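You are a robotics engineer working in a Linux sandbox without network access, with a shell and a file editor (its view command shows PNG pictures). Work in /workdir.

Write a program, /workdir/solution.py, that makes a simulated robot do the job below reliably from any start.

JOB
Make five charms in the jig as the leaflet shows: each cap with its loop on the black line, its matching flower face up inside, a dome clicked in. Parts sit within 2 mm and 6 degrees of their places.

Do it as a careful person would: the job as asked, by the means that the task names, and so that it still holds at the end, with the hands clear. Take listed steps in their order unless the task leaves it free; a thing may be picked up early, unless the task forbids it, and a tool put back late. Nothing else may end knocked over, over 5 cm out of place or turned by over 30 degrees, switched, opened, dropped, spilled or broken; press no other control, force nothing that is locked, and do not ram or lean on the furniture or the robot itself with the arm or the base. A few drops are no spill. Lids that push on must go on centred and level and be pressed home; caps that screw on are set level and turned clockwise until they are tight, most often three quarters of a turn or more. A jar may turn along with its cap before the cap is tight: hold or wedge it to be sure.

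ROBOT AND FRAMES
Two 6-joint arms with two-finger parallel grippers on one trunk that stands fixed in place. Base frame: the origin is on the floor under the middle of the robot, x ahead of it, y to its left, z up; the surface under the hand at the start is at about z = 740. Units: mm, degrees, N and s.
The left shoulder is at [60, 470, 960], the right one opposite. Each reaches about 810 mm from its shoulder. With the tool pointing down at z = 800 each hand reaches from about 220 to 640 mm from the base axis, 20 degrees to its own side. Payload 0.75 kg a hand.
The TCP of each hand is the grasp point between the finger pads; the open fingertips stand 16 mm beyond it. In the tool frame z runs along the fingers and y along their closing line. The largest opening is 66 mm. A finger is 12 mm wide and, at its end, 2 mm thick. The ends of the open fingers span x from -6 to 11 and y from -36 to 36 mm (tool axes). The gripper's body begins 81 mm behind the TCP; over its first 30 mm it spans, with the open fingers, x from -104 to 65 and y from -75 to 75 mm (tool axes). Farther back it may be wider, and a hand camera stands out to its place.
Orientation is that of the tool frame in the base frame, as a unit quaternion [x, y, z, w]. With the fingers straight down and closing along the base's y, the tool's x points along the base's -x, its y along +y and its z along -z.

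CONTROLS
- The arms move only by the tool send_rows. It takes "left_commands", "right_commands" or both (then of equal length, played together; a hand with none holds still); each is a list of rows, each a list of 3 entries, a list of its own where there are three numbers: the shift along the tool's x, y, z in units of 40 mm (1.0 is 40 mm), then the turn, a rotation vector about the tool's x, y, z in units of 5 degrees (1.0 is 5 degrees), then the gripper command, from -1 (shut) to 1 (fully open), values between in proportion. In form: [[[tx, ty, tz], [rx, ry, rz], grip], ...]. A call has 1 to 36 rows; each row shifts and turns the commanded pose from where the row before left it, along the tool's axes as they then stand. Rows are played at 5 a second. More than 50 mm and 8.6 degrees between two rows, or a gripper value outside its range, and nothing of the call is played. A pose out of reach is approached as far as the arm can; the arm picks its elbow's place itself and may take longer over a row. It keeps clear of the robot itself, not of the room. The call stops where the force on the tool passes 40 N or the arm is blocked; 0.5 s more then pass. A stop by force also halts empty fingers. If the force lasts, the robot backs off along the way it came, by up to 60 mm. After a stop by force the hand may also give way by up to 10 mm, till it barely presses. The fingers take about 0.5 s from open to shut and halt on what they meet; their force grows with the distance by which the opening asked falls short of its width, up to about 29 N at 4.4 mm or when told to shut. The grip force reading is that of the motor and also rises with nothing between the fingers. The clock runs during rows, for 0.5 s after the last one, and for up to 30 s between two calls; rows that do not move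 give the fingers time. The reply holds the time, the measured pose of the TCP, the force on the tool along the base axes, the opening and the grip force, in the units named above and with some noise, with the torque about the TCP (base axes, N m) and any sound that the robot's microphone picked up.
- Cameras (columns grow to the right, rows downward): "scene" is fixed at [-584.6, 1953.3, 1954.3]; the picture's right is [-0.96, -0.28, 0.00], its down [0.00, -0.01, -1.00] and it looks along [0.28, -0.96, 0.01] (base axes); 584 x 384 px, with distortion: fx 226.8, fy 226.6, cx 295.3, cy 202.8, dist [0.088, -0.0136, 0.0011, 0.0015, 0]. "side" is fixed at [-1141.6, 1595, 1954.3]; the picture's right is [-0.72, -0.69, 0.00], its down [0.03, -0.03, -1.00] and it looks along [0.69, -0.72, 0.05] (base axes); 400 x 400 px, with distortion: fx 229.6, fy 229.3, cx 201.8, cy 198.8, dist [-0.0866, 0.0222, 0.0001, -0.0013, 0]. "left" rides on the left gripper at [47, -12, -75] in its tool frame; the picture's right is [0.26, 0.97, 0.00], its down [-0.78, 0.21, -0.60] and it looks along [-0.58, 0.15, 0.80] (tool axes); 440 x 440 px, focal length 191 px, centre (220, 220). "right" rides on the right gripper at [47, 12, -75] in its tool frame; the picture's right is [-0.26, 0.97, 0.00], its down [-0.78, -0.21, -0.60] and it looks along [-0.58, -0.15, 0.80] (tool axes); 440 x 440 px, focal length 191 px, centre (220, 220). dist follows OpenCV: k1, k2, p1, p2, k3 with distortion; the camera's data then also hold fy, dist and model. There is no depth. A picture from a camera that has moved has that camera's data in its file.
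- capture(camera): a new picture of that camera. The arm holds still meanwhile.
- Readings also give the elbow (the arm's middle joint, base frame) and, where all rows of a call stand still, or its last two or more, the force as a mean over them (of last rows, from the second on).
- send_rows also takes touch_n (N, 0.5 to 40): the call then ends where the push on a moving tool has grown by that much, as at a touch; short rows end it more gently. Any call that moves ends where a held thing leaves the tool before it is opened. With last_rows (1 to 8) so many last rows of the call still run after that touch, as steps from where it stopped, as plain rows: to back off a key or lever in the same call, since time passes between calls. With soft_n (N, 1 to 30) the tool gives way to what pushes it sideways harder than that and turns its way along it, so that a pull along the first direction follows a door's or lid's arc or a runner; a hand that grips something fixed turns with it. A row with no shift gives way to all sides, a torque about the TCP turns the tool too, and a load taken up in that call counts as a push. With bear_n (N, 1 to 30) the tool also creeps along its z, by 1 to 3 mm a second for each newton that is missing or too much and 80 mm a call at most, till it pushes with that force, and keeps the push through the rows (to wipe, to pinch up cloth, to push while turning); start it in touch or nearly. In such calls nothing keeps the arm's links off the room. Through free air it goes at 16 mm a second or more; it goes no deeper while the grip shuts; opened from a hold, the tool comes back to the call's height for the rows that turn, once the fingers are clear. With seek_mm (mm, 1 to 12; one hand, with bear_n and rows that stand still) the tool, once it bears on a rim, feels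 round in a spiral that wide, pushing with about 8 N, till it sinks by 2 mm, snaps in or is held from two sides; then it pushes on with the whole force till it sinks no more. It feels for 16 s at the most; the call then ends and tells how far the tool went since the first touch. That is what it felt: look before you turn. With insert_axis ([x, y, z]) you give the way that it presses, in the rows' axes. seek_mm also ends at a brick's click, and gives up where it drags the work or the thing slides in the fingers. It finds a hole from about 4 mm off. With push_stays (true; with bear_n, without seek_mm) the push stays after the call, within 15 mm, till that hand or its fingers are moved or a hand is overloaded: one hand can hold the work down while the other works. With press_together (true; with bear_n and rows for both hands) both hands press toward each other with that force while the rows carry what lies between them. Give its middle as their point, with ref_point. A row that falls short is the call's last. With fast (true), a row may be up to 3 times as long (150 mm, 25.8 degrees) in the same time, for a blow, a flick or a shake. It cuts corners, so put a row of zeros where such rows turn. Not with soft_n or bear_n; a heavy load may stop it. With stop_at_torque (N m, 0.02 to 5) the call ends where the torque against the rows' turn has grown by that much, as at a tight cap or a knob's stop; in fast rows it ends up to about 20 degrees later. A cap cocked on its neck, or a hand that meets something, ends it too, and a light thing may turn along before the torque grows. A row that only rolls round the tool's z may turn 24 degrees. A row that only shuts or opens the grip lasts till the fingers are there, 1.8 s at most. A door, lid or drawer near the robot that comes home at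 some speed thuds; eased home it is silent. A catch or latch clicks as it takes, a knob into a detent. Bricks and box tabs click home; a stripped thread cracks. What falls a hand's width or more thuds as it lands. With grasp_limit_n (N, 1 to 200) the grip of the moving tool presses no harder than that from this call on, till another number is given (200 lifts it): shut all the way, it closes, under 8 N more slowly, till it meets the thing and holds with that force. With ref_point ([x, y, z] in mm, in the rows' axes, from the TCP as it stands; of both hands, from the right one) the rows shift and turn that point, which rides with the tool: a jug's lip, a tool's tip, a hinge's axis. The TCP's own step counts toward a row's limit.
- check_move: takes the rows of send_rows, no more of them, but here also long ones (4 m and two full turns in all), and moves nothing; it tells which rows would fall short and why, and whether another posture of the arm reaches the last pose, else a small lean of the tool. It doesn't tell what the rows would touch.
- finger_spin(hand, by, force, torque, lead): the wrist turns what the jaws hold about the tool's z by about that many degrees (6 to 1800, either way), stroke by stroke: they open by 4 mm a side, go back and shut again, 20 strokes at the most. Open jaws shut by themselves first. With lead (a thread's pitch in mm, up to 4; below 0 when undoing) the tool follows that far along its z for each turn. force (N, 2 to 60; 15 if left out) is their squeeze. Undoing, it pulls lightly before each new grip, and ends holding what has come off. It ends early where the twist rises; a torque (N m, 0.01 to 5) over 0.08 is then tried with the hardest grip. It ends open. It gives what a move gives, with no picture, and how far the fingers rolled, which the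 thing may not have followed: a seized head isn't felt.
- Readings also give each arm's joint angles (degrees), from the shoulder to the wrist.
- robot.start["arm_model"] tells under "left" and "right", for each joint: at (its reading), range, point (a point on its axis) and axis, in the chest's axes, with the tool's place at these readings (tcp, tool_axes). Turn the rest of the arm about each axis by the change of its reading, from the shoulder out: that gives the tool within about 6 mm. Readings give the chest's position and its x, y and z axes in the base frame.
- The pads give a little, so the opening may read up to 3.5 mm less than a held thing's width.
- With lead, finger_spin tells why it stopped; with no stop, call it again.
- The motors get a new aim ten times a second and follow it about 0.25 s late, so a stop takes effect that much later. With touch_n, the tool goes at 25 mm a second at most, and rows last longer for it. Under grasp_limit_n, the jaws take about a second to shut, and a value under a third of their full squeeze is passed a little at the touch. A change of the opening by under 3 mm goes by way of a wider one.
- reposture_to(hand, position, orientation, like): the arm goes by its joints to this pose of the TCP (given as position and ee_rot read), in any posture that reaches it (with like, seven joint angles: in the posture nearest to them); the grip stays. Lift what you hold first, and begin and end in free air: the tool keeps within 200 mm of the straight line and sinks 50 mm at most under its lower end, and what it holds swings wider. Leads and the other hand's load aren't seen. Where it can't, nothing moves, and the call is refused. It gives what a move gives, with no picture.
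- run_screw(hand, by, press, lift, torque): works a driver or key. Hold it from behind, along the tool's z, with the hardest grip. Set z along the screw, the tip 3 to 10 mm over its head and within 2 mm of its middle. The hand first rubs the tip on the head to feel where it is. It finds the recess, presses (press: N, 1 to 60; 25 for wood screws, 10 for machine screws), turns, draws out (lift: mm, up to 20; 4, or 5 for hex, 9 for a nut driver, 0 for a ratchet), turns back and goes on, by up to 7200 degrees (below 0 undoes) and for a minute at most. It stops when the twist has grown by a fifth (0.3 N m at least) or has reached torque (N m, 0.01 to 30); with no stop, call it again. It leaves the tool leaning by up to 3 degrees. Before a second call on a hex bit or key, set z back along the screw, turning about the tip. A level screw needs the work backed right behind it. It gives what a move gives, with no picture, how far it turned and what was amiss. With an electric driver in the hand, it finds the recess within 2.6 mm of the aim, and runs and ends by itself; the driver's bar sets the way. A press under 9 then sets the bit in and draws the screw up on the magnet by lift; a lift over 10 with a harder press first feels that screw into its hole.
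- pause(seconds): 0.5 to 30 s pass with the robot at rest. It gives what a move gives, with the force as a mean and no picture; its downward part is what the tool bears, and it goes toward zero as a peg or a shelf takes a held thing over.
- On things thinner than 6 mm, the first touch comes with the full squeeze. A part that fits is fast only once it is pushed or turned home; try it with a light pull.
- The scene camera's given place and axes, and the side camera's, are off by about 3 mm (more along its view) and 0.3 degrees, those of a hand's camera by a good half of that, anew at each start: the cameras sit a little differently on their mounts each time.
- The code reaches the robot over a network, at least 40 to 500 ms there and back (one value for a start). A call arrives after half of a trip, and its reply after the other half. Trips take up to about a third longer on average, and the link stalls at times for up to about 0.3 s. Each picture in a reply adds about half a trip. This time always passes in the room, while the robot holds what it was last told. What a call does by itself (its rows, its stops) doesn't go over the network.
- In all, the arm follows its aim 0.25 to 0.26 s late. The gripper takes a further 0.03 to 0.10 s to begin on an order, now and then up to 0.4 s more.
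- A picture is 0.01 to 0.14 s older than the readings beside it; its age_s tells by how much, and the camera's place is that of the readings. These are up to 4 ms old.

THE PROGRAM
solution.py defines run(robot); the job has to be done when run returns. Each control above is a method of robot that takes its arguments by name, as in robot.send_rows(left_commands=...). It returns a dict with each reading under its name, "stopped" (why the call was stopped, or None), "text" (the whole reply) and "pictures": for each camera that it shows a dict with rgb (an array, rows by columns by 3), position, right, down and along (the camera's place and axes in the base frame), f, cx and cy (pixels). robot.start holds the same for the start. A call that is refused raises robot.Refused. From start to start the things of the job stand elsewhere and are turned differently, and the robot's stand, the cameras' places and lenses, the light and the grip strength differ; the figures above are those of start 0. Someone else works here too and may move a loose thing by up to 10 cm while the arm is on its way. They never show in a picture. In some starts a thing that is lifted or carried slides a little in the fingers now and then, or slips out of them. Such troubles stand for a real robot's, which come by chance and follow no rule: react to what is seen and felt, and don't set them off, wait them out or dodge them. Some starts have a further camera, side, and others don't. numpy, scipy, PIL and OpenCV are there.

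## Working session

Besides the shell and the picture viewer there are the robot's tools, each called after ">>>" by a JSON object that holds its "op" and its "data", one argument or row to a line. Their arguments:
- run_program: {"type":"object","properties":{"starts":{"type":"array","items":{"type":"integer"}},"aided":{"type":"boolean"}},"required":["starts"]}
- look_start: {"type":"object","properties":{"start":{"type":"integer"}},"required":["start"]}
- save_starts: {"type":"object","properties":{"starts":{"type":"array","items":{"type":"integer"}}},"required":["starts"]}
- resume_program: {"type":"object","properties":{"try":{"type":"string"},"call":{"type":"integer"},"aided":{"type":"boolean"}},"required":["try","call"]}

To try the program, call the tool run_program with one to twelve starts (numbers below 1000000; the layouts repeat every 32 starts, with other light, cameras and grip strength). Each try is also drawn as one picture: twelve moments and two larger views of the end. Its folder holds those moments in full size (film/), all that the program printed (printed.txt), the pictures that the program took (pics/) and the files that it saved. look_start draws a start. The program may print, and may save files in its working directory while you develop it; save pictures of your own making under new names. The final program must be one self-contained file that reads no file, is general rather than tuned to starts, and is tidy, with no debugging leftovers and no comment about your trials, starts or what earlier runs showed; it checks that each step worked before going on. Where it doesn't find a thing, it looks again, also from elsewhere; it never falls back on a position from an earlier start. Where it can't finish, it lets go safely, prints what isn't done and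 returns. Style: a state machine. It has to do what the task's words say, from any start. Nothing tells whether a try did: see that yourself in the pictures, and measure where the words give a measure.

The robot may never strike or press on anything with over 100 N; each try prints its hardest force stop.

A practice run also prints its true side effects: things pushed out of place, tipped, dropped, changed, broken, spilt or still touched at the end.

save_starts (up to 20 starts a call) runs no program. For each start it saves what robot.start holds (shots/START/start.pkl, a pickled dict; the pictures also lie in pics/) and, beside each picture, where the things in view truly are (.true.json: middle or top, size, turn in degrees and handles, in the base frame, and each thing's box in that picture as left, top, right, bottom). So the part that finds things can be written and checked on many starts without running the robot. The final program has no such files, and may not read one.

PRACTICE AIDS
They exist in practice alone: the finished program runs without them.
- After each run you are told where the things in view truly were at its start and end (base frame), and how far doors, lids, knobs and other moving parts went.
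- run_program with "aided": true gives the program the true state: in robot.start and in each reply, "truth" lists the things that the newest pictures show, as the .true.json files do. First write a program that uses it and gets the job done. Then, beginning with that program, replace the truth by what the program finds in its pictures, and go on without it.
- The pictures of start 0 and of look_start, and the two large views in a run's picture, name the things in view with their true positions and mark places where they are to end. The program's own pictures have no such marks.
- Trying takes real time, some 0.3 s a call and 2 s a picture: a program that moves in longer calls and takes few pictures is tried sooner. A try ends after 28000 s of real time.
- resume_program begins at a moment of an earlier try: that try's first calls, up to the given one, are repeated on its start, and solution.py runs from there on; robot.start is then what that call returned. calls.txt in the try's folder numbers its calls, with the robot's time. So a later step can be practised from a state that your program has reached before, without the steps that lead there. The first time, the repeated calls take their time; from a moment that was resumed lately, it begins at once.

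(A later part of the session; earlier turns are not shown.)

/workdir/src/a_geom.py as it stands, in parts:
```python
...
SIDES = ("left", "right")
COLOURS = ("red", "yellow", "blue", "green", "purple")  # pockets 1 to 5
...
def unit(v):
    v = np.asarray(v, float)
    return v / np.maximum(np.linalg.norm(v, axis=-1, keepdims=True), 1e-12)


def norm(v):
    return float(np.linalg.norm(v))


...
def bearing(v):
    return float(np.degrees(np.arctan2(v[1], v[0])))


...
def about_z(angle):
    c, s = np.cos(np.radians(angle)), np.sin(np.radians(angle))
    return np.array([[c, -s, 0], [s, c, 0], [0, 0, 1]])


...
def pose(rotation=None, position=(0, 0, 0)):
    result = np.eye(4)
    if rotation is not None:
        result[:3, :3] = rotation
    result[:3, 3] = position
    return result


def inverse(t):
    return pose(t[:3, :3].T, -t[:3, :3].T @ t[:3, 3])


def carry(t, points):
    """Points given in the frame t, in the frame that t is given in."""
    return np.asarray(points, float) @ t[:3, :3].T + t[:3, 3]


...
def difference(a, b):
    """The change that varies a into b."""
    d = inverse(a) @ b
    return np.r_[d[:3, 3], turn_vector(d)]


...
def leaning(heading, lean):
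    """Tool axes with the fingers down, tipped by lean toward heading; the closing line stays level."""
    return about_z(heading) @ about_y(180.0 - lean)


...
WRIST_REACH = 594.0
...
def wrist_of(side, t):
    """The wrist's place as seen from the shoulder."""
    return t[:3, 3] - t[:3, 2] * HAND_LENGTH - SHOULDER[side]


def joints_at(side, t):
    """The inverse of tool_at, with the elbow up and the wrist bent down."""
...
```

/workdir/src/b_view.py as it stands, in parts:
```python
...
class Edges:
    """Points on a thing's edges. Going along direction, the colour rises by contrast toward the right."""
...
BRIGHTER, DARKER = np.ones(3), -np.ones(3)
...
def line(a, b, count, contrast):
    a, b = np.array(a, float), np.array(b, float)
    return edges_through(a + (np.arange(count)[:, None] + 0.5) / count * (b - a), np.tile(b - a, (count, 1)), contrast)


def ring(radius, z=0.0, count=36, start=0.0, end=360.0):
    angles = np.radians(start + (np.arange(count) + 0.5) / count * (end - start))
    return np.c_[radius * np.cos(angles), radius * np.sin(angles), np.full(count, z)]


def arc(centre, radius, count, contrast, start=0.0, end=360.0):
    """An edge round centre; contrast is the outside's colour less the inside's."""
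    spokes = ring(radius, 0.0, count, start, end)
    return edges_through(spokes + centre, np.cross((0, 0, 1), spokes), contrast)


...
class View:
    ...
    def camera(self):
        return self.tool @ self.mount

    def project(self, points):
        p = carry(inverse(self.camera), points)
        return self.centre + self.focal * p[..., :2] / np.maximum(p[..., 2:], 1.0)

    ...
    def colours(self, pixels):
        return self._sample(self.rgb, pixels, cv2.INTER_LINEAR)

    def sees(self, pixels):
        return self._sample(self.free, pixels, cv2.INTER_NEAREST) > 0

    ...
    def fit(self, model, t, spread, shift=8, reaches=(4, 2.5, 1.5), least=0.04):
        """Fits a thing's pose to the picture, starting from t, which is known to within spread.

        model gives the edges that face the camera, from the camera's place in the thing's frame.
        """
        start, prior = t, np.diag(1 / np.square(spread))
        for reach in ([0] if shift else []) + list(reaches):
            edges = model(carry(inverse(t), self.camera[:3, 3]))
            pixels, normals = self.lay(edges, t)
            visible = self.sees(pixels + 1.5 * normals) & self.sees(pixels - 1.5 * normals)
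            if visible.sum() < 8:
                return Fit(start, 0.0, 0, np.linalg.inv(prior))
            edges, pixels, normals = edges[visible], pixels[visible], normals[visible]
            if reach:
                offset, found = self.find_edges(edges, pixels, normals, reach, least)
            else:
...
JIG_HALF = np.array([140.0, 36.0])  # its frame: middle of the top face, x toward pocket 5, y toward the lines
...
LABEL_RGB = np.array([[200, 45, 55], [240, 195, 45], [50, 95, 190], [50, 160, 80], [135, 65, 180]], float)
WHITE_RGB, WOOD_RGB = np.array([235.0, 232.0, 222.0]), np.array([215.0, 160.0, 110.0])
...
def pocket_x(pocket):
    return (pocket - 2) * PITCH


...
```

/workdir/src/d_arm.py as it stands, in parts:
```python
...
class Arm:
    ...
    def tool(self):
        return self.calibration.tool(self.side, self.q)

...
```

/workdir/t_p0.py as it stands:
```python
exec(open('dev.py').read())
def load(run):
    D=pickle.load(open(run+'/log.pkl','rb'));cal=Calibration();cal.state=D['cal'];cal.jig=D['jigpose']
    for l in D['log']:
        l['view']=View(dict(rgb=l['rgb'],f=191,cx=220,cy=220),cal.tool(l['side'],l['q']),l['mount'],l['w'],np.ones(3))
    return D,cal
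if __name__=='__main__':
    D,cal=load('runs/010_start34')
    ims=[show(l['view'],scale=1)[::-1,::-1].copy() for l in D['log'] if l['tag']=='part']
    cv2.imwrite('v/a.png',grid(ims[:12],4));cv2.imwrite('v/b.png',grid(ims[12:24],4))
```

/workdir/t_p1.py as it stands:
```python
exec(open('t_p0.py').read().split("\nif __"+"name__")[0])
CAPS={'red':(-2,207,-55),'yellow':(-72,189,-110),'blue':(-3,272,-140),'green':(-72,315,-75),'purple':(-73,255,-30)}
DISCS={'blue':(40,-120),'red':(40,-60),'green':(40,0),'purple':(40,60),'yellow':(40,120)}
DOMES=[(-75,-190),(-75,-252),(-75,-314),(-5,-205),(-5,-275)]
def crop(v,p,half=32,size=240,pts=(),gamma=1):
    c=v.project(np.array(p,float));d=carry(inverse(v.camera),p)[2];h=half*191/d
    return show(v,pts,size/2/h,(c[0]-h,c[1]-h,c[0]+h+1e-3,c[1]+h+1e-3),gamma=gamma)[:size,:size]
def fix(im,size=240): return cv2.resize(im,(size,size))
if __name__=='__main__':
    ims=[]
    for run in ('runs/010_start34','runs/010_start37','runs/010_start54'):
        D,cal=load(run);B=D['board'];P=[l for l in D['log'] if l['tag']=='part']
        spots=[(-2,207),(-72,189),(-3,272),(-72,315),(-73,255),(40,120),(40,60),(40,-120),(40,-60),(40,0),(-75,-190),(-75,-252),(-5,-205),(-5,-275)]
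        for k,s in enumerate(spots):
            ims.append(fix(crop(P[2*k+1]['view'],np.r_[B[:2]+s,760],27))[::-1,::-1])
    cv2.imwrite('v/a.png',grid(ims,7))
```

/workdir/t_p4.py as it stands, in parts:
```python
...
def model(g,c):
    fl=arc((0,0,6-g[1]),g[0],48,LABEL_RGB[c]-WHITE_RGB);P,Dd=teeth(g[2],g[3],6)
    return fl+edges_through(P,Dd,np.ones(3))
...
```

View /workdir/v/a.png

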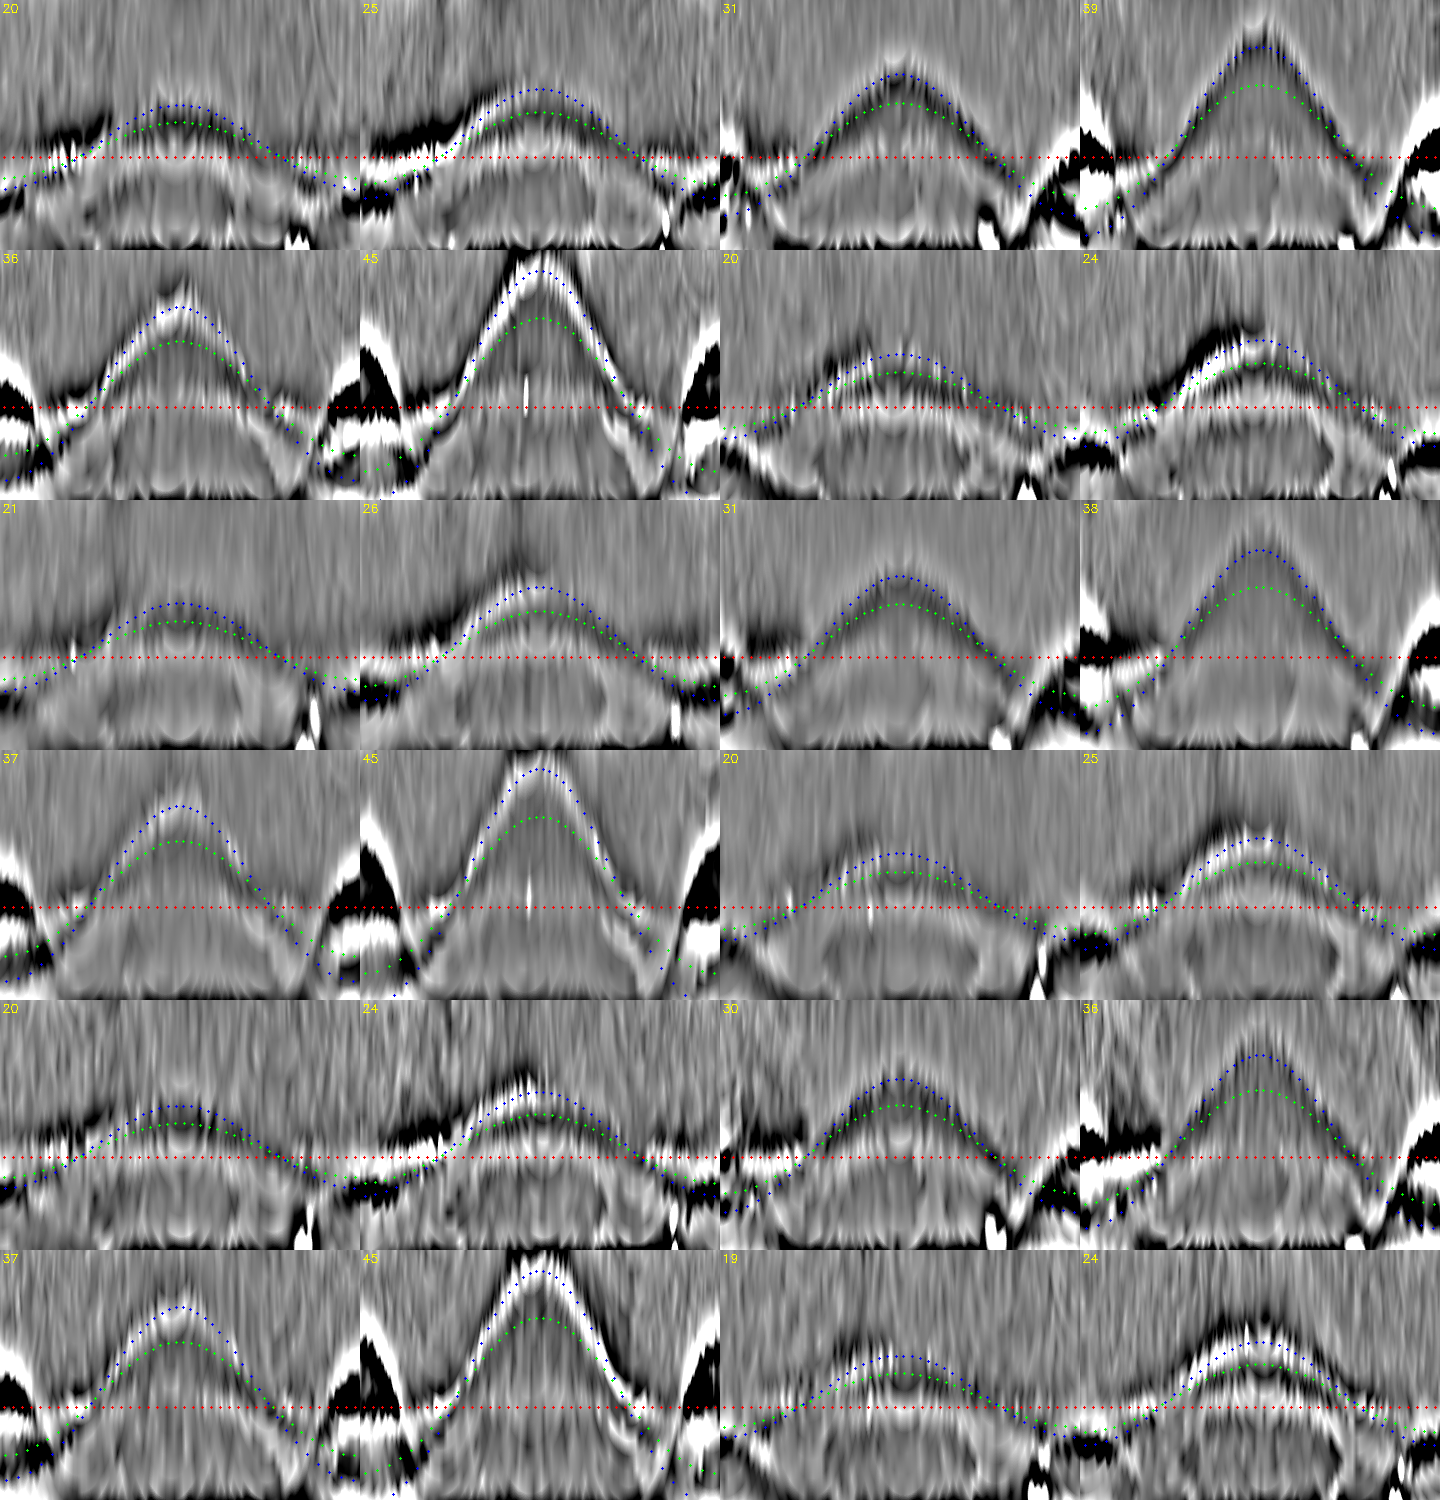

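```bash
cd /workdir && cat > src/c_parts.py <<'E'

# ---------------------------------------------------------------------------- the parts

# A part's frame lies in the middle of its underside; a cap's loop points along y.
RIM, FLOOR, FLOOR_RADIUS, TEETH, TEETH_RADIUS, TEETH_DEPTH = 6.0, 1.6, 12.85, 21, 15.04, 0.97
LOOP, LOOP_RADIUS = np.array([0.0, 18.8, 5.6]), 3.1
FLOWER_RADIUS, FLOWER_TOP = 12.72, 1.7
DOME_RADIUS, DOME_WALL, DOME_TOP, POST_RADIUS = 12.7, 4.8, 8.0, 8.85
LEVEL = np.r_[[5.0] * 3, 1.0, 1.0, 10.0]  # spreads for fits of a part that lies flat, or may be tipped
TIPPED = np.r_[[5.0] * 3, 10.0, 10.0, 10.0]


def toward_eye(points, eye):
    """How squarely the outside of a part at these points faces the camera, from -1 to 1."""
    return unit(points * (1, 1, 0)) @ unit(eye)


def over_rim(points, eye):
    """Whether these points inside a cap show over its rim."""
    crossing = points + (eye - points) * (RIM - points[:, 2:]) / (eye[2] - points[:, 2:])
    return np.hypot(crossing[:, 0], crossing[:, 1]) < TEETH_RADIUS - 1.2


def floor_model(colour, height=FLOOR):
    edges = arc((0, 0, height), FLOOR_RADIUS, 48, LABEL_RGB[colour] - WHITE_RGB)
    return lambda eye: edges[over_rim(edges.points, eye)]


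def teeth_edges(view, t):
    """The cap's toothed outline, where it stands against the background."""
    def outline(teeth):
        angles, radii = 2 * np.pi * teeth / TEETH, TEETH_RADIUS + TEETH_DEPTH * (4 * np.abs(teeth % 1 - 0.5) - 1)
        return np.c_[radii * np.cos(angles), radii * np.sin(angles), np.full(len(teeth), RIM)]
    teeth = (np.arange(TEETH)[:, None] + (0.16, 0.34, 0.66, 0.84)).ravel()
    points, eye = outline(teeth), view.eye(t)
    away = bearing(-eye)
    wall = np.median(view.colours_at(carry(t, ring(13.8, RIM - 1.3, 12, away - 60, away + 60))), 0)
    contrast = view.colours_at(carry(t, points * (1.2, 1.2, 1))) - wall
    edges = Edges(points, unit(outline(teeth + 0.01) - points), contrast / (np.abs(contrast).sum(1, keepdims=True) + 1))
    return edges[toward_eye(points, eye) < 0.2]


def teeth_turn(view, t):
    """The small turn about its axis that brings the model's teeth onto those in the picture."""
    edges = teeth_edges(view, t)
    points = ring(TEETH_RADIUS, RIM, 8 * TEETH)
    pixels = view.project(carry(t, points))
    use = view.sees(pixels) & (toward_eye(points, view.eye(t)) < 0.2)
    wall = -view.colours(pixels) @ np.median(edges.contrast, 0)
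    wall -= np.convolve(np.r_[wall[-4:], wall, wall[:3]], np.ones(8) / 8, "valid")
    return np.degrees(np.angle((use * wall * np.exp(1j * TEETH * np.arctan2(points[:, 1], points[:, 0]))).sum())) / TEETH


def loop_strength(view, t):
    """How clearly a wire loop shows where a cap at t has it; None if the fingers hide that place."""
    rings = [view.project(carry(t, LOOP + ring(LOOP_RADIUS + d, 0, 14, -30, 210))) for d in (-1.8, 0, 1.8)]
    if view.sees(rings[1]).mean() < 0.7:
        return None
    inner, wire, outer = (np.log(view.colours(pixels) + 12) for pixels in rings)
    ridge = np.linalg.norm(np.clip(0, wire - inner, wire - outer) + np.clip(0, wire - outer, wire - inner), axis=1)
    return float(np.sort(ridge)[2:-2].mean())


def fit_cap(view, t, spread, colour, height=FLOOR, shift=8):
    """A cap's pose, with its turn known only up to whole teeth; height is that of the pale floor or flower in it."""
    floor = floor_model(colour, height)
    rough = view.fit(floor, t, spread, shift, (4, 3, 2))
    if rough.support < 0.6:
        return rough
    t = rough.pose @ pose(about_z(teeth_turn(view, rough.pose)))
    teeth = teeth_edges(view, t)
    return view.fit(lambda eye: floor(eye) + teeth, t, spread, 0, (1.5, 1.5, 1.5))


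def find_loop(view, t):
    """t turned by whole teeth so that its loop is where the picture has it, and how clear that choice is."""
    turned = [t @ pose(about_z(360 * k / TEETH)) for k in range(TEETH)]
    strengths = np.array([loop_strength(view, option) or 0.0 for option in turned])
    best = int(np.argmax(strengths))
    return turned[best], strengths[best], np.delete(strengths, best).max()


def flower_model(eye):
    return arc((0, 0, FLOWER_TOP), FLOWER_RADIUS, 48, DARKER)


def post_model(eye):
    edges = arc((0, 0, 0), POST_RADIUS, 48, np.array([0.5, 1, 1]))
    return edges[toward_eye(edges.points, eye * (1, 1, 0)) < 0.15]
E
python3 - <<'E'
s=open('/workdir/src/b_view.py').read()
s=s.replace('''    def project(self, points):''','''    def eye(self, t):
        """The camera's place in the frame t."""
        return carry(inverse(t), self.camera[:3, 3])

    def project(self, points):''')
s=s.replace('''    def sees(self, pixels):''','''    def colours_at(self, points):
        return self.colours(self.project(points))

    def sees(self, pixels):''')
s=s.replace("edges = model(carry(inverse(t), self.camera[:3, 3]))","edges = model(self.eye(t))")
open('/workdir/src/b_view.py','w').write(s)
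s=open('/workdir/src/c_parts.py').read()
s=s.replace('''    ridge = np.linalg.norm(np.clip(0, wire - inner, wire - outer) + np.clip(0, wire - outer, wire - inner), axis=1)
''','''    ridge = np.linalg.norm(wire - np.clip(wire, np.minimum(inner, outer), np.maximum(inner, outer)), axis=1)
''')
open('/workdir/src/c_parts.py','w').write(s)
E
cat > t_p7.py <<'E'
exec(open('t_p1.py').read().split("\nif __"+"name__")[0])
rng=np.random.default_rng(0)
for run in ('runs/010_start34','runs/010_start37','runs/010_start54'):
    D,cal=load(run);B=D['board'];P=[l for l in D['log'] if l['tag']=='part']
    off={'34':(-4.4,4.4,-1.4),'37':(6,4,-3),'54':(-1,1.6,-5)}[run[-2:]]
    for c,name in enumerate(COLOURS):
        dx,dy,yaw=CAPS[name]
        T=pose(about_z(yaw),np.r_[B[:2]+(dx,dy),757]+off)@pose(None,(0,-3.5,0));res=''
        for l in P[2*c:2*c+2]:
            v=l['view'];t0=time.time();f=fit_cap(v,T@pose(about_z(rng.uniform(0,360)),rng.uniform(-4,4,3)),LEVEL,c);t,a,b=find_loop(v,f.pose)
            res+=f'| {f.support:.2f} {f.count} {difference(T,t)} {a:.2f} {b:.2f} {time.time()-t0:.2f}'
        print(run[-2:],name[:3],res)
E
python3 t_p7.py
```

```text
34 red | 0.92 106 [-0.46  0.15  0.12 -0.09  0.12  0.61] 0.31 0.02 0.02| 0.95 98 [-0.18  0.25  0.11 -0.24  0.08  0.76] 0.26 0.01 0.01
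34 yel | 0.91 79 [ 0.17  0.77 -0.12 -0.39  0.14  0.9 ] 0.24 0.03 0.01| 0.89 74 [-0.84  1.61 -1.21 -0.12 -0.05  0.97] 0.36 0.02 0.01
34 blu | 0.95 82 [ 0.11 -0.73  0.43  0.05  0.15  0.84] 0.18 0.04 0.01| 0.95 78 [ 0.11 -0.39  0.56  0.01 -0.05  0.72] 0.23 0.02 0.01
34 gre | 0.88 102 [ 0.06 -0.33 -0.75 -0.18  0.05  0.64] 0.20 0.01 0.01| 0.92 99 [ 0.14 -0.75 -0.07 -0.08 -0.05  0.89] 0.21 0.01 0.01
34 pur | 0.97 87 [-0.22 -0.5  -0.22 -0.04  0.19  0.93] 0.28 0.01 0.01| 0.88 73 [-0.19  0.2  -0.32  0.07 -0.11  0.65] 0.45 0.02 0.01
37 red | 0.97 84 [-0.66 -0.54 -0.71 -0.05  0.21  0.47] 0.35 0.04 0.01| 1.00 81 [-0.57 -0.   -0.94 -0.16  0.13 68.85] 0.00 0.00 0.01
37 yel | 0.93 77 [-0.18  0.61 -0.11 -0.32  0.03  0.27] 0.30 0.04 0.01| 0.95 75 [-1.15  1.66 -1.54  0.04 -0.15 -0.14] 0.20 0.06 0.01
37 blu | 0.96 81 [ 0.04 -0.12 -0.62 -0.16 -0.04  0.18] 0.07 0.01 0.01| 0.96 77 [ 0.1  -0.03 -0.22  0.22 -0.04  0.1 ] 0.52 0.01 0.01
37 gre | 0.93 93 [ 0.2  -0.01 -0.57 -0.26  0.13  0.39] 0.20 0.01 0.01| 0.97 87 [ 0.1   0.07 -0.27 -0.16  0.09  0.23] 0.32 0.01 0.01
37 pur | 0.98 82 [-0.02 -0.09  0.19  0.05  0.12  0.03] 0.31 0.02 0.01| 0.97 78 [ 0.45  0.49 -0.39 -0.2  -0.04  0.09] 0.28 0.02 0.01
54 red | 0.96 107 [-0.11  0.14 -0.34 -0.07  0.25  0.36] 0.20 0.01 0.01| 0.98 99 [-0.1   0.18 -0.5  -0.2   0.23  0.68] 0.28 0.03 0.01
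54 yel | 0.94 83 [ 0.76  0.72 -0.19 -0.29  0.11  0.34] 0.23 0.02 0.01| 0.89 74 [ 0.18  1.49 -1.07  0.05 -0.34  0.04] 0.31 0.02 0.01
54 blu | 0.96 80 [-0.68 -0.62 -0.85 -0.12 -0.06  0.21] 0.23 0.04 0.01| 0.96 76 [-0.43 -0.75 -0.62  0.04 -0.12  0.51] 0.12 0.08 0.01
54 gre | 0.87 97 [-0.05 -0.2  -0.65 -0.12  0.08  0.39] 0.23 0.01 0.01| 0.92 94 [ 0.   -0.54 -0.65 -0.12  0.08  0.61] 0.29 0.04 0.01
54 pur | 0.97 86 [-0.26 -0.6  -0.4  -0.07  0.38  0.75] 0.37 0.03 0.01| 0.87 73 [-0.41 -0.54 -0.56 -0.1  -0.05  0.04] 0.36 0.05 0.01
```

```bash
cd /workdir && cat dump.py; python3 - <<'E'
import json,glob,numpy as np
for s in range(32):
    d=json.load(open(f'/workdir/shots/{s}/pics/000_scene.true.json'))
    T={t['name']:t for t in (d['things'] if 'things' in d else d)}
    j=T['charm jig'];b=T['charms project board']
    print(s,j['centre'],j['yaw'],j['tilt'],j['foot_top_z'],b['centre'][:2],[(k[:12],v['centre'],v['size'],v['yaw']) for k,v in T.items() if s<2 and ('basket' in k or 'shirt' in k or 'leaf' in k)])
print(list(T))
E
```

```text
import json,glob,sys,pickle
for s in range(32):
    T={}
    for f in sorted(glob.glob(f'shots/{s}/pics/*.true.json')):
        for t in json.load(open(f))['things']:
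            T[(t['name'],tuple(t['centre']))]=t
    d=pickle.load(open(f'shots/{s}/start.pkl','rb'))
    print('==',s,list(d['pictures']),d['left_position'],d['right_position'])
    print('  '+'; '.join(f"{k[0].replace('charm ','').replace('flower ','')} {[int(x) for x in k[1]]} y{t.get('yaw')}"+(f" t{t.get('tilt')}" if t.get('tilt') else '') for k,t in sorted(T.items())))Traceback (most recent call last):
  File "<stdin>", line 6, in <module>
KeyError: 'size'
```

View /workdir/runs/010_start54/film.png

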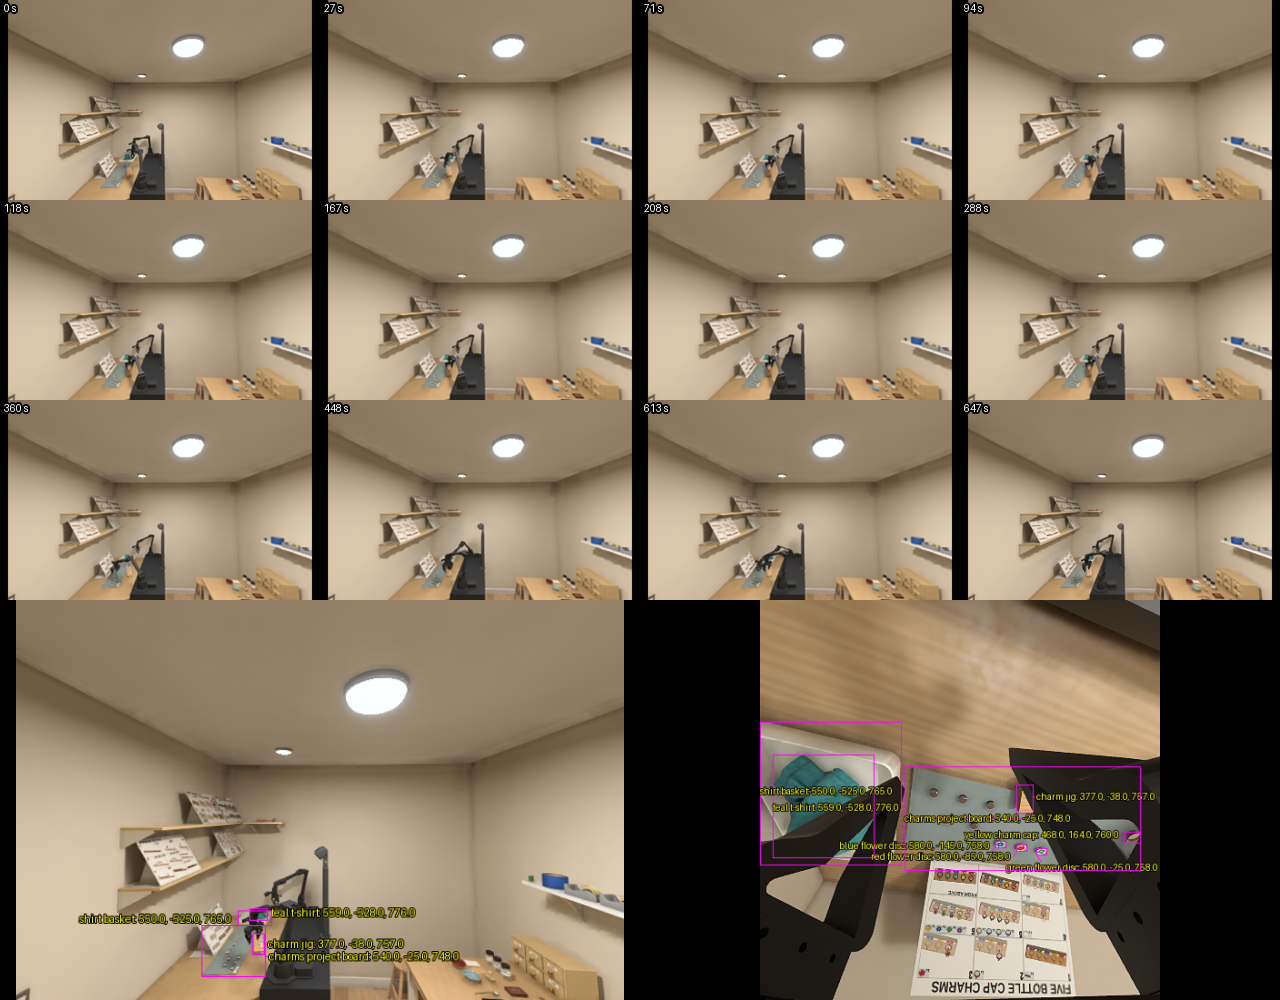

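```bash
cd /workdir && python3 - <<'E'
import json,glob,numpy as np,pickle
L={}
for s in range(32):
    T={}
    for f in sorted(glob.glob(f'shots/{s}/pics/*.true.json')):
        for t in json.load(open(f))['things']: T[t['name']]=t
    j=T['charm jig'];b=T['charms project board'];L[s]=(j['centre'],j['yaw'],j['tilt'],b['centre'])
    print(s,j['centre'],j['yaw'],j['tilt'],j['foot_top_z'],b['centre'][:2])
print([ (k,v.get('centre'),v.get('size'),v.get('yaw')) for k,v in T.items() if 'charm' not in k and 'disc' not in k])
pickle.dump(L,open('layouts.pkl','wb'))
E
cat > t_p8.py <<'E'
exec(open('t_p1.py').read().split("\nif __"+"name__")[0])
ims=[]
for run in ('runs/010_start34','runs/010_start37'):
    D,cal=load(run)
    X,Y=np.meshgrid(np.arange(900,0,-1.),np.arange(600,-700,-1.),indexing='ij');P=np.stack([X,Y,0*X+742],-1);acc=np.zeros(X.shape+(3,));W=np.zeros(X.shape)+1e-20
    for l in D['log']:
        if l['tag']=='park' or l['tag']=='jig':
            v=l['view'];uv=v.project(P);d=carry(inverse(v.camera),P)[...,2];w=v.sees(uv)*(d>20)*((v.camera[2,3]-742)/np.linalg.norm(P-v.camera[:3,3],axis=-1))**12
            acc+=v.colours(uv)*w[...,None];W+=w
    im=(acc/W[...,None]).astype('u1')[...,::-1].copy()
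    for x in range(100,900,100): cv2.putText(im,str(x),(0,900-x),0,.4,(0,255,255));cv2.line(im,(0,900-x),(1300,900-x),(0,255,255))
    ims.append(im)
cv2.imwrite('v/a.png',cv2.resize(np.vstack(ims),None,fx=.7,fy=.7))
E
python3 t_p8.py
```

```text
0 [405.0, 74.0, 759.0] 180.0 3 [740.0, 778.0] [540.0, -25.0]
1 [483.0, -25.0, 760.0] -90.0 0 [749.0, 771.0] [540.0, -25.0]
2 [386.0, -42.0, 757.0] 101.0 6 [740.0, 774.0] [540.0, -25.0]
3 [404.0, -129.0, 759.0] 50.0 4 [740.0, 778.0] [540.0, -125.0]
4 [397.0, -9.0, 759.0] -157.0 3 [740.0, 778.0] [540.0, -25.0]
5 [424.0, -73.0, 758.0] -41.0 3 [740.0, 775.0] [590.0, -75.0]
6 [399.0, 1.0, 759.0] 178.0 3 [740.0, 778.0] [540.0, -25.0]
7 [446.0, 35.0, 759.0] -175.0 3 [740.0, 777.0] [590.0, -25.0]
8 [403.0, -10.0, 759.0] 41.0 4 [740.0, 778.0] [540.0, -25.0]
9 [483.0, -75.0, 760.0] -90.0 0 [749.0, 771.0] [540.0, -75.0]
10 [410.0, -20.0, 759.0] -131.0 4 [740.0, 779.0] [540.0, -25.0]
11 [483.0, -75.0, 760.0] -90.0 0 [749.0, 771.0] [540.0, -75.0]
12 [415.0, -80.0, 757.0] 152.0 3 [740.0, 775.0] [590.0, -25.0]
13 [436.0, -80.0, 760.0] 76.0 0 [749.0, 771.0] [540.0, -75.0]
14 [386.0, -42.0, 758.0] 43.0 3 [740.0, 776.0] [540.0, -75.0]
15 [422.0, -86.0, 758.0] 31.0 3 [740.0, 775.0] [590.0, -75.0]
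16 [371.0, -94.0, 756.0] 79.0 5 [740.0, 772.0] [540.0, -75.0]
17 [399.0, -55.0, 759.0] -131.0 4 [740.0, 777.0] [540.0, -25.0]
18 [418.0, -179.0, 756.0] -78.0 5 [740.0, 772.0] [590.0, -25.0]
19 [422.0, -12.0, 760.0] 117.0 0 [749.0, 771.0] [540.0, -25.0]
20 [427.0, -45.0, 760.0] 91.0 0 [749.0, 771.0] [540.0, -25.0]
21 [372.0, -16.0, 757.0] -52.0 3 [740.0, 775.0] [540.0, -25.0]
22 [377.0, -37.0, 757.0] -71.0 4 [740.0, 774.0] [540.0, -25.0]
23 [410.0, -81.0, 759.0] 109.0 6 [740.0, 778.0] [540.0, -75.0]
24 [441.0, -68.0, 758.0] 155.0 3 [740.0, 777.0] [590.0, -75.0]
25 [370.0, -109.0, 756.0] -100.0 5 [740.0, 772.0] [540.0, -25.0]
26 [450.0, -127.0, 759.0] -13.0 3 [740.0, 778.0] [590.0, -75.0]
27 [418.0, -115.0, 756.0] -98.0 8 [740.0, 771.0] [590.0, -75.0]
28 [409.0, -14.0, 759.0] 125.0 4 [740.0, 779.0] [540.0, -25.0]
29 [483.0, -25.0, 760.0] -90.0 0 [749.0, 771.0] [540.0, -25.0]
30 [473.0, -16.0, 760.0] 103.0 0 [749.0, 771.0] [540.0, -25.0]
31 [429.0, -91.0, 757.0] 66.0 4 [740.0, 774.0] [590.0, -75.0]
[('teal t-shirt', [609.0, -578.0, 776.0], None, None)]
```

View /workdir/v/a.png

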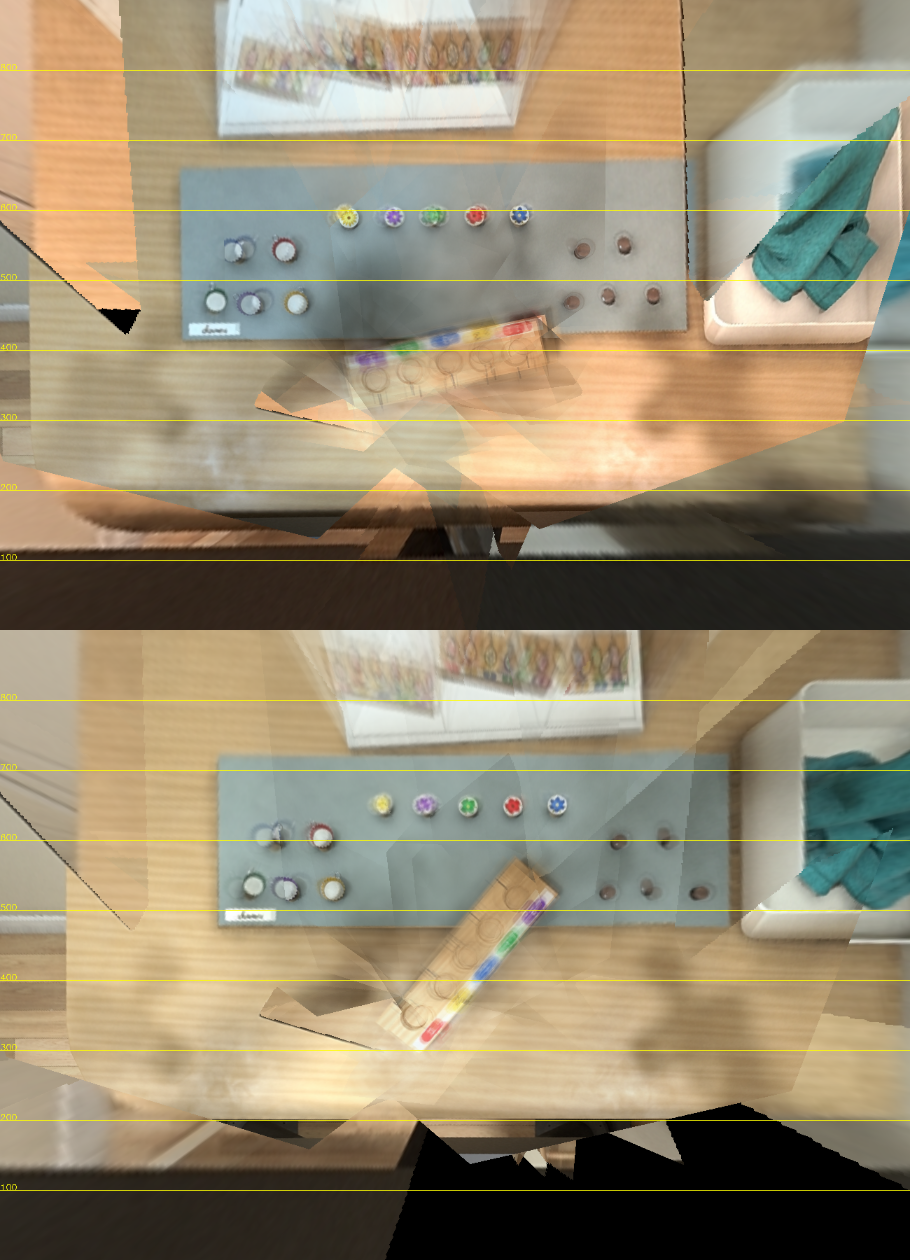

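```bash
cd /workdir && cat > src/d_plan.py <<'E'

# ---------------------------------------------------------------------------- choosing grips

@dataclass(frozen=True)
class Kind:
    name: str
    width: float  # across the fingers
    waist: float  # height at which it is held
    toe: float  # height to which the fingers' lowest corner reaches
    seat: float  # height of its place over the pocket's floor
    squeeze: float  # N


CAP = Kind("cap", 31.5, 5.8, 2.8, 0.0, 12.0)
FLOWER = Kind("flower", 25.4, 0.85, -1.4, FLOOR, 6.0)
DOME = Kind("dome", 25.4, 3.4, 0.8, FLOOR + FLOWER_TOP, 12.0)
FINGER_FACE = np.array([(-6.4, 0, 0.6), (-1.3, 0, 15.6), (9.0, 0, 15.6), (11.4, 0, 0.6)])
LEANS = (0, 6, 12, 18, 24, 29, 34, 38, 42)


def grip_on(waist, toe, heading, lean):
    """The tool's pose in a part's frame: the fingers' faces cross the waist right beside the part's middle."""
    axes = leaning(heading, lean)
    heights = FINGER_FACE @ axes[2]
    heights += toe - waist - heights.min()
    crossings = [a + (b - a) * ha / (ha - hb) for a, b, ha, hb in zip(FINGER_FACE, FINGER_FACE[1:], heights, heights[1:])
                 if ha * hb < 0]
    return pose(axes, (0, 0, waist) - axes @ np.mean(crossings, 0))


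def strain(side, tool):
    """How awkward a pose is for the arm; infinite where it should not be asked for."""
    reach, q = norm(wrist_of(side, tool)), joints_at(side, tool)
    if reach > WRIST_REACH or not 24 < q[4] < 118 or abs(q[5]) > 160 or tool[2, 2] > -0.69 or tool[2, 0] > 0.37:
        return np.inf
    return max(0.0, reach - 560) / 6 + (q[5] / 90) ** 2 + (q[3] / 25) ** 2


def jig_clearance(tool, opening, jig):
    """The least distance between the hand and the jig."""
    corners = np.array([(x, y, z) for x in (-104, 0, 65) for y in (-75, -25, 25, 75) for z in (-81,)], float)
    fingers = [(np.array(corner) + (0, opening / 2, 0)) * (1, s, 1) for s in (-1, 1)
               for corner in ((9, 0, 15.6), (-1.3, 0, 15.6), (12, 10, -2), (-7, 8, -2), (16.5, 26, -28), (25, 30, -48))]
    local = carry(inverse(jig) @ tool, np.vstack([corners, fingers]))
    return np.linalg.norm(np.maximum(np.c_[np.abs(local[:, :2]) - JIG_HALF, local[:, 2]], 0), axis=1).min()
E
cat > t_plan.py <<'E'
exec(open('t_p1.py').read().split("\nif __"+"name__")[0])
L=pickle.load(open('layouts.pkl','rb'))
def plan(kind,P,G):
    best=(np.inf,)
    for side in SIDES:
        for lean in LEANS:
            hs=np.arange(0,360,10.);H=[grip_on(kind.waist,kind.toe,h,lean) for h in hs]
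            a=np.array([strain(side,P@h) for h in H]);b=np.array([strain(side,G@h) for h in H])
            if kind is CAP: c=a+b+np.where(np.abs(np.sin(np.radians(hs)))>.7,0,np.inf);cost=c.min()
            else: cost=a.min()+b.min()
            best=min(best,(cost+lean/3,side,lean))
    return best
for s,(jc,yaw,tilt,B) in L.items():
    J=pose(about_z(yaw),(jc[0],jc[1],769));B=np.array(B[:2]);out=''
    for kind in (CAP,FLOWER,DOME):
        for c,n in enumerate(COLOURS):
            G=J@pose(None,(pocket_x(c),2,0))
            if kind is CAP: P=pose(about_z(CAPS[n][2]),np.r_[B+CAPS[n][:2],757])
            elif kind is FLOWER: P=pose(None,np.r_[B+DISCS[n],757])
            else: P=pose(None,np.r_[B+DOMES[0],757])
            b=plan(kind,P,G);out+=' --- ' if b[0]==np.inf else f' {b[1][0]}{b[2]:02d} '
        out+='|'
    print(f'{s:2d}',out)
E
time python3 t_plan.py
```

```text
 0  l12  l00  l00  l00  l00 | r34  l24  r24  r29  l34 | r42  r34  r18  r18  r12 |
 1  l06  l18  l24  ---  --- | r34  l24  r18  r29  r42 | r38  r18  r18  r06  r00 |
 2  ---  ---  l12  l00  l00 | r18  l29  r18  r29  l34 | r00  r00  r00  r06  r12 |
 3  ---  r29  ---  l24  l29 | r12  l42  r00  r18  r29 | r00  r00  r00  r00  r06 |
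 4  l18  l12  l06  l06  l06 | r29  l24  r18  r38  l29 | r29  r18  r06  r00  r00 |
 5  l18  l12  ---  ---  --- | r24  l38  r24  r38  r42 | r00  r00  r00  r00  r00 |
 6  l24  l12  l06  l00  l00 | r24  l24  r18  r29  l34 | r18  r12  r06  r00  r00 |
 7  l29  l18  l06  l00  l00 | r38  l29  r29  r42  l38 | r38  r24  r18  r12  r06 |
 8  l12  l12  l06  l06  l06 | r18  l24  r18  r34  l29 | r00  r00  r06  r18  r34 |
 9  l12  l24  l34  ---  --- | r29  l34  r12  r24  r38 | r29  r18  r06  r00  r00 |
10  l06  l12  l12  l18  l18 | r34  l24  r18  r38  l34 | r34  r18  r06  r00  r00 |
11  l12  l24  l34  ---  --- | r29  l34  r12  r24  r38 | r29  r18  r06  r00  r00 |
12  ---  l38  l24  l12  l00 | r29  l38  r24  r42  l38 | r00  r00  r00  r00  r00 |
13  ---  ---  ---  l24  l12 | r18  l38  r06  r29  r34 | r00  r00  r00  r06  r18 |
14  l18  l12  l06  l12  l12 | r18  l29  r06  r29  r34 | r00  r00  r00  r06  r18 |
15  ---  ---  ---  l24  l34 | r29  l38  r18  r34  r42 | r00  r00  r00  r06  r18 |
16  ---  ---  l18  l12  l00 | r12  l34  r06  r24  r29 | r00  r00  r00  r00  r06 |
17  l12  l18  l18  l18  l29 | r24  l24  r18  r38  l34 | r18  r06  r00  r00  r00 |
18  l24  ---  ---  ---  --- | r38  l38  r29  r42  --- | r00  r00  r00  r00  r00 |
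19  ---  ---  l06  l00  l00 | r24  l29  r18  r29  l34 | r00  r00  r06  r12  r18 |
20  ---  ---  l18  l00  l00 | r18  l34  r18  r29  l29 | r00  r00  r00  r12  r18 |
21  l00  l00  l00  l18  l42 | r24  l24  r18  r29  l38 | r12  r06  r00  r00  r00 |
22  l00  l00  l12  ---  --- | r24  l24  r18  r38  l38 | r12  r06  r00  r00  r00 |
23  ---  ---  ---  l12  l00 | r18  l38  r06  r24  r29 | r00  r00  r00  r00  r06 |
24  ---  l38  l29  l18  l00 | r29  l42  r24  r38  r42 | r12  r06  r00  r00  r00 |
25  l06  l18  l24  ---  --- | r24  l24  r18  r38  r42 | r06  r00  r00  r00  r00 |
26  ---  ---  ---  ---  --- | r29  l38  r18  r38  r42 | r00  r00  r00  r00  r06 |
27  l18  l24  l29  ---  --- | r29  l38  r18  r38  r42 | r12  r00  r00  r00  r00 |
28  ---  l29  l06  l00  l00 | r24  l24  r18  r29  l34 | r00  r00  r06  r12  r12 |
29  l06  l18  l24  ---  --- | r34  l24  r18  r29  r42 | r38  r18  r18  r06  r00 |
30  ---  ---  l18  l00  l00 | r24  l34  r18  r34  l29 | r00  r06  r18  r18  r34 |
31  ---  ---  ---  l18  l18 | r29  l42  r24  r34  r42 | r00  r00  r00  r06  r18 |
real	0m32.757s
user	0m32.794s
sys	0m0.036s
```

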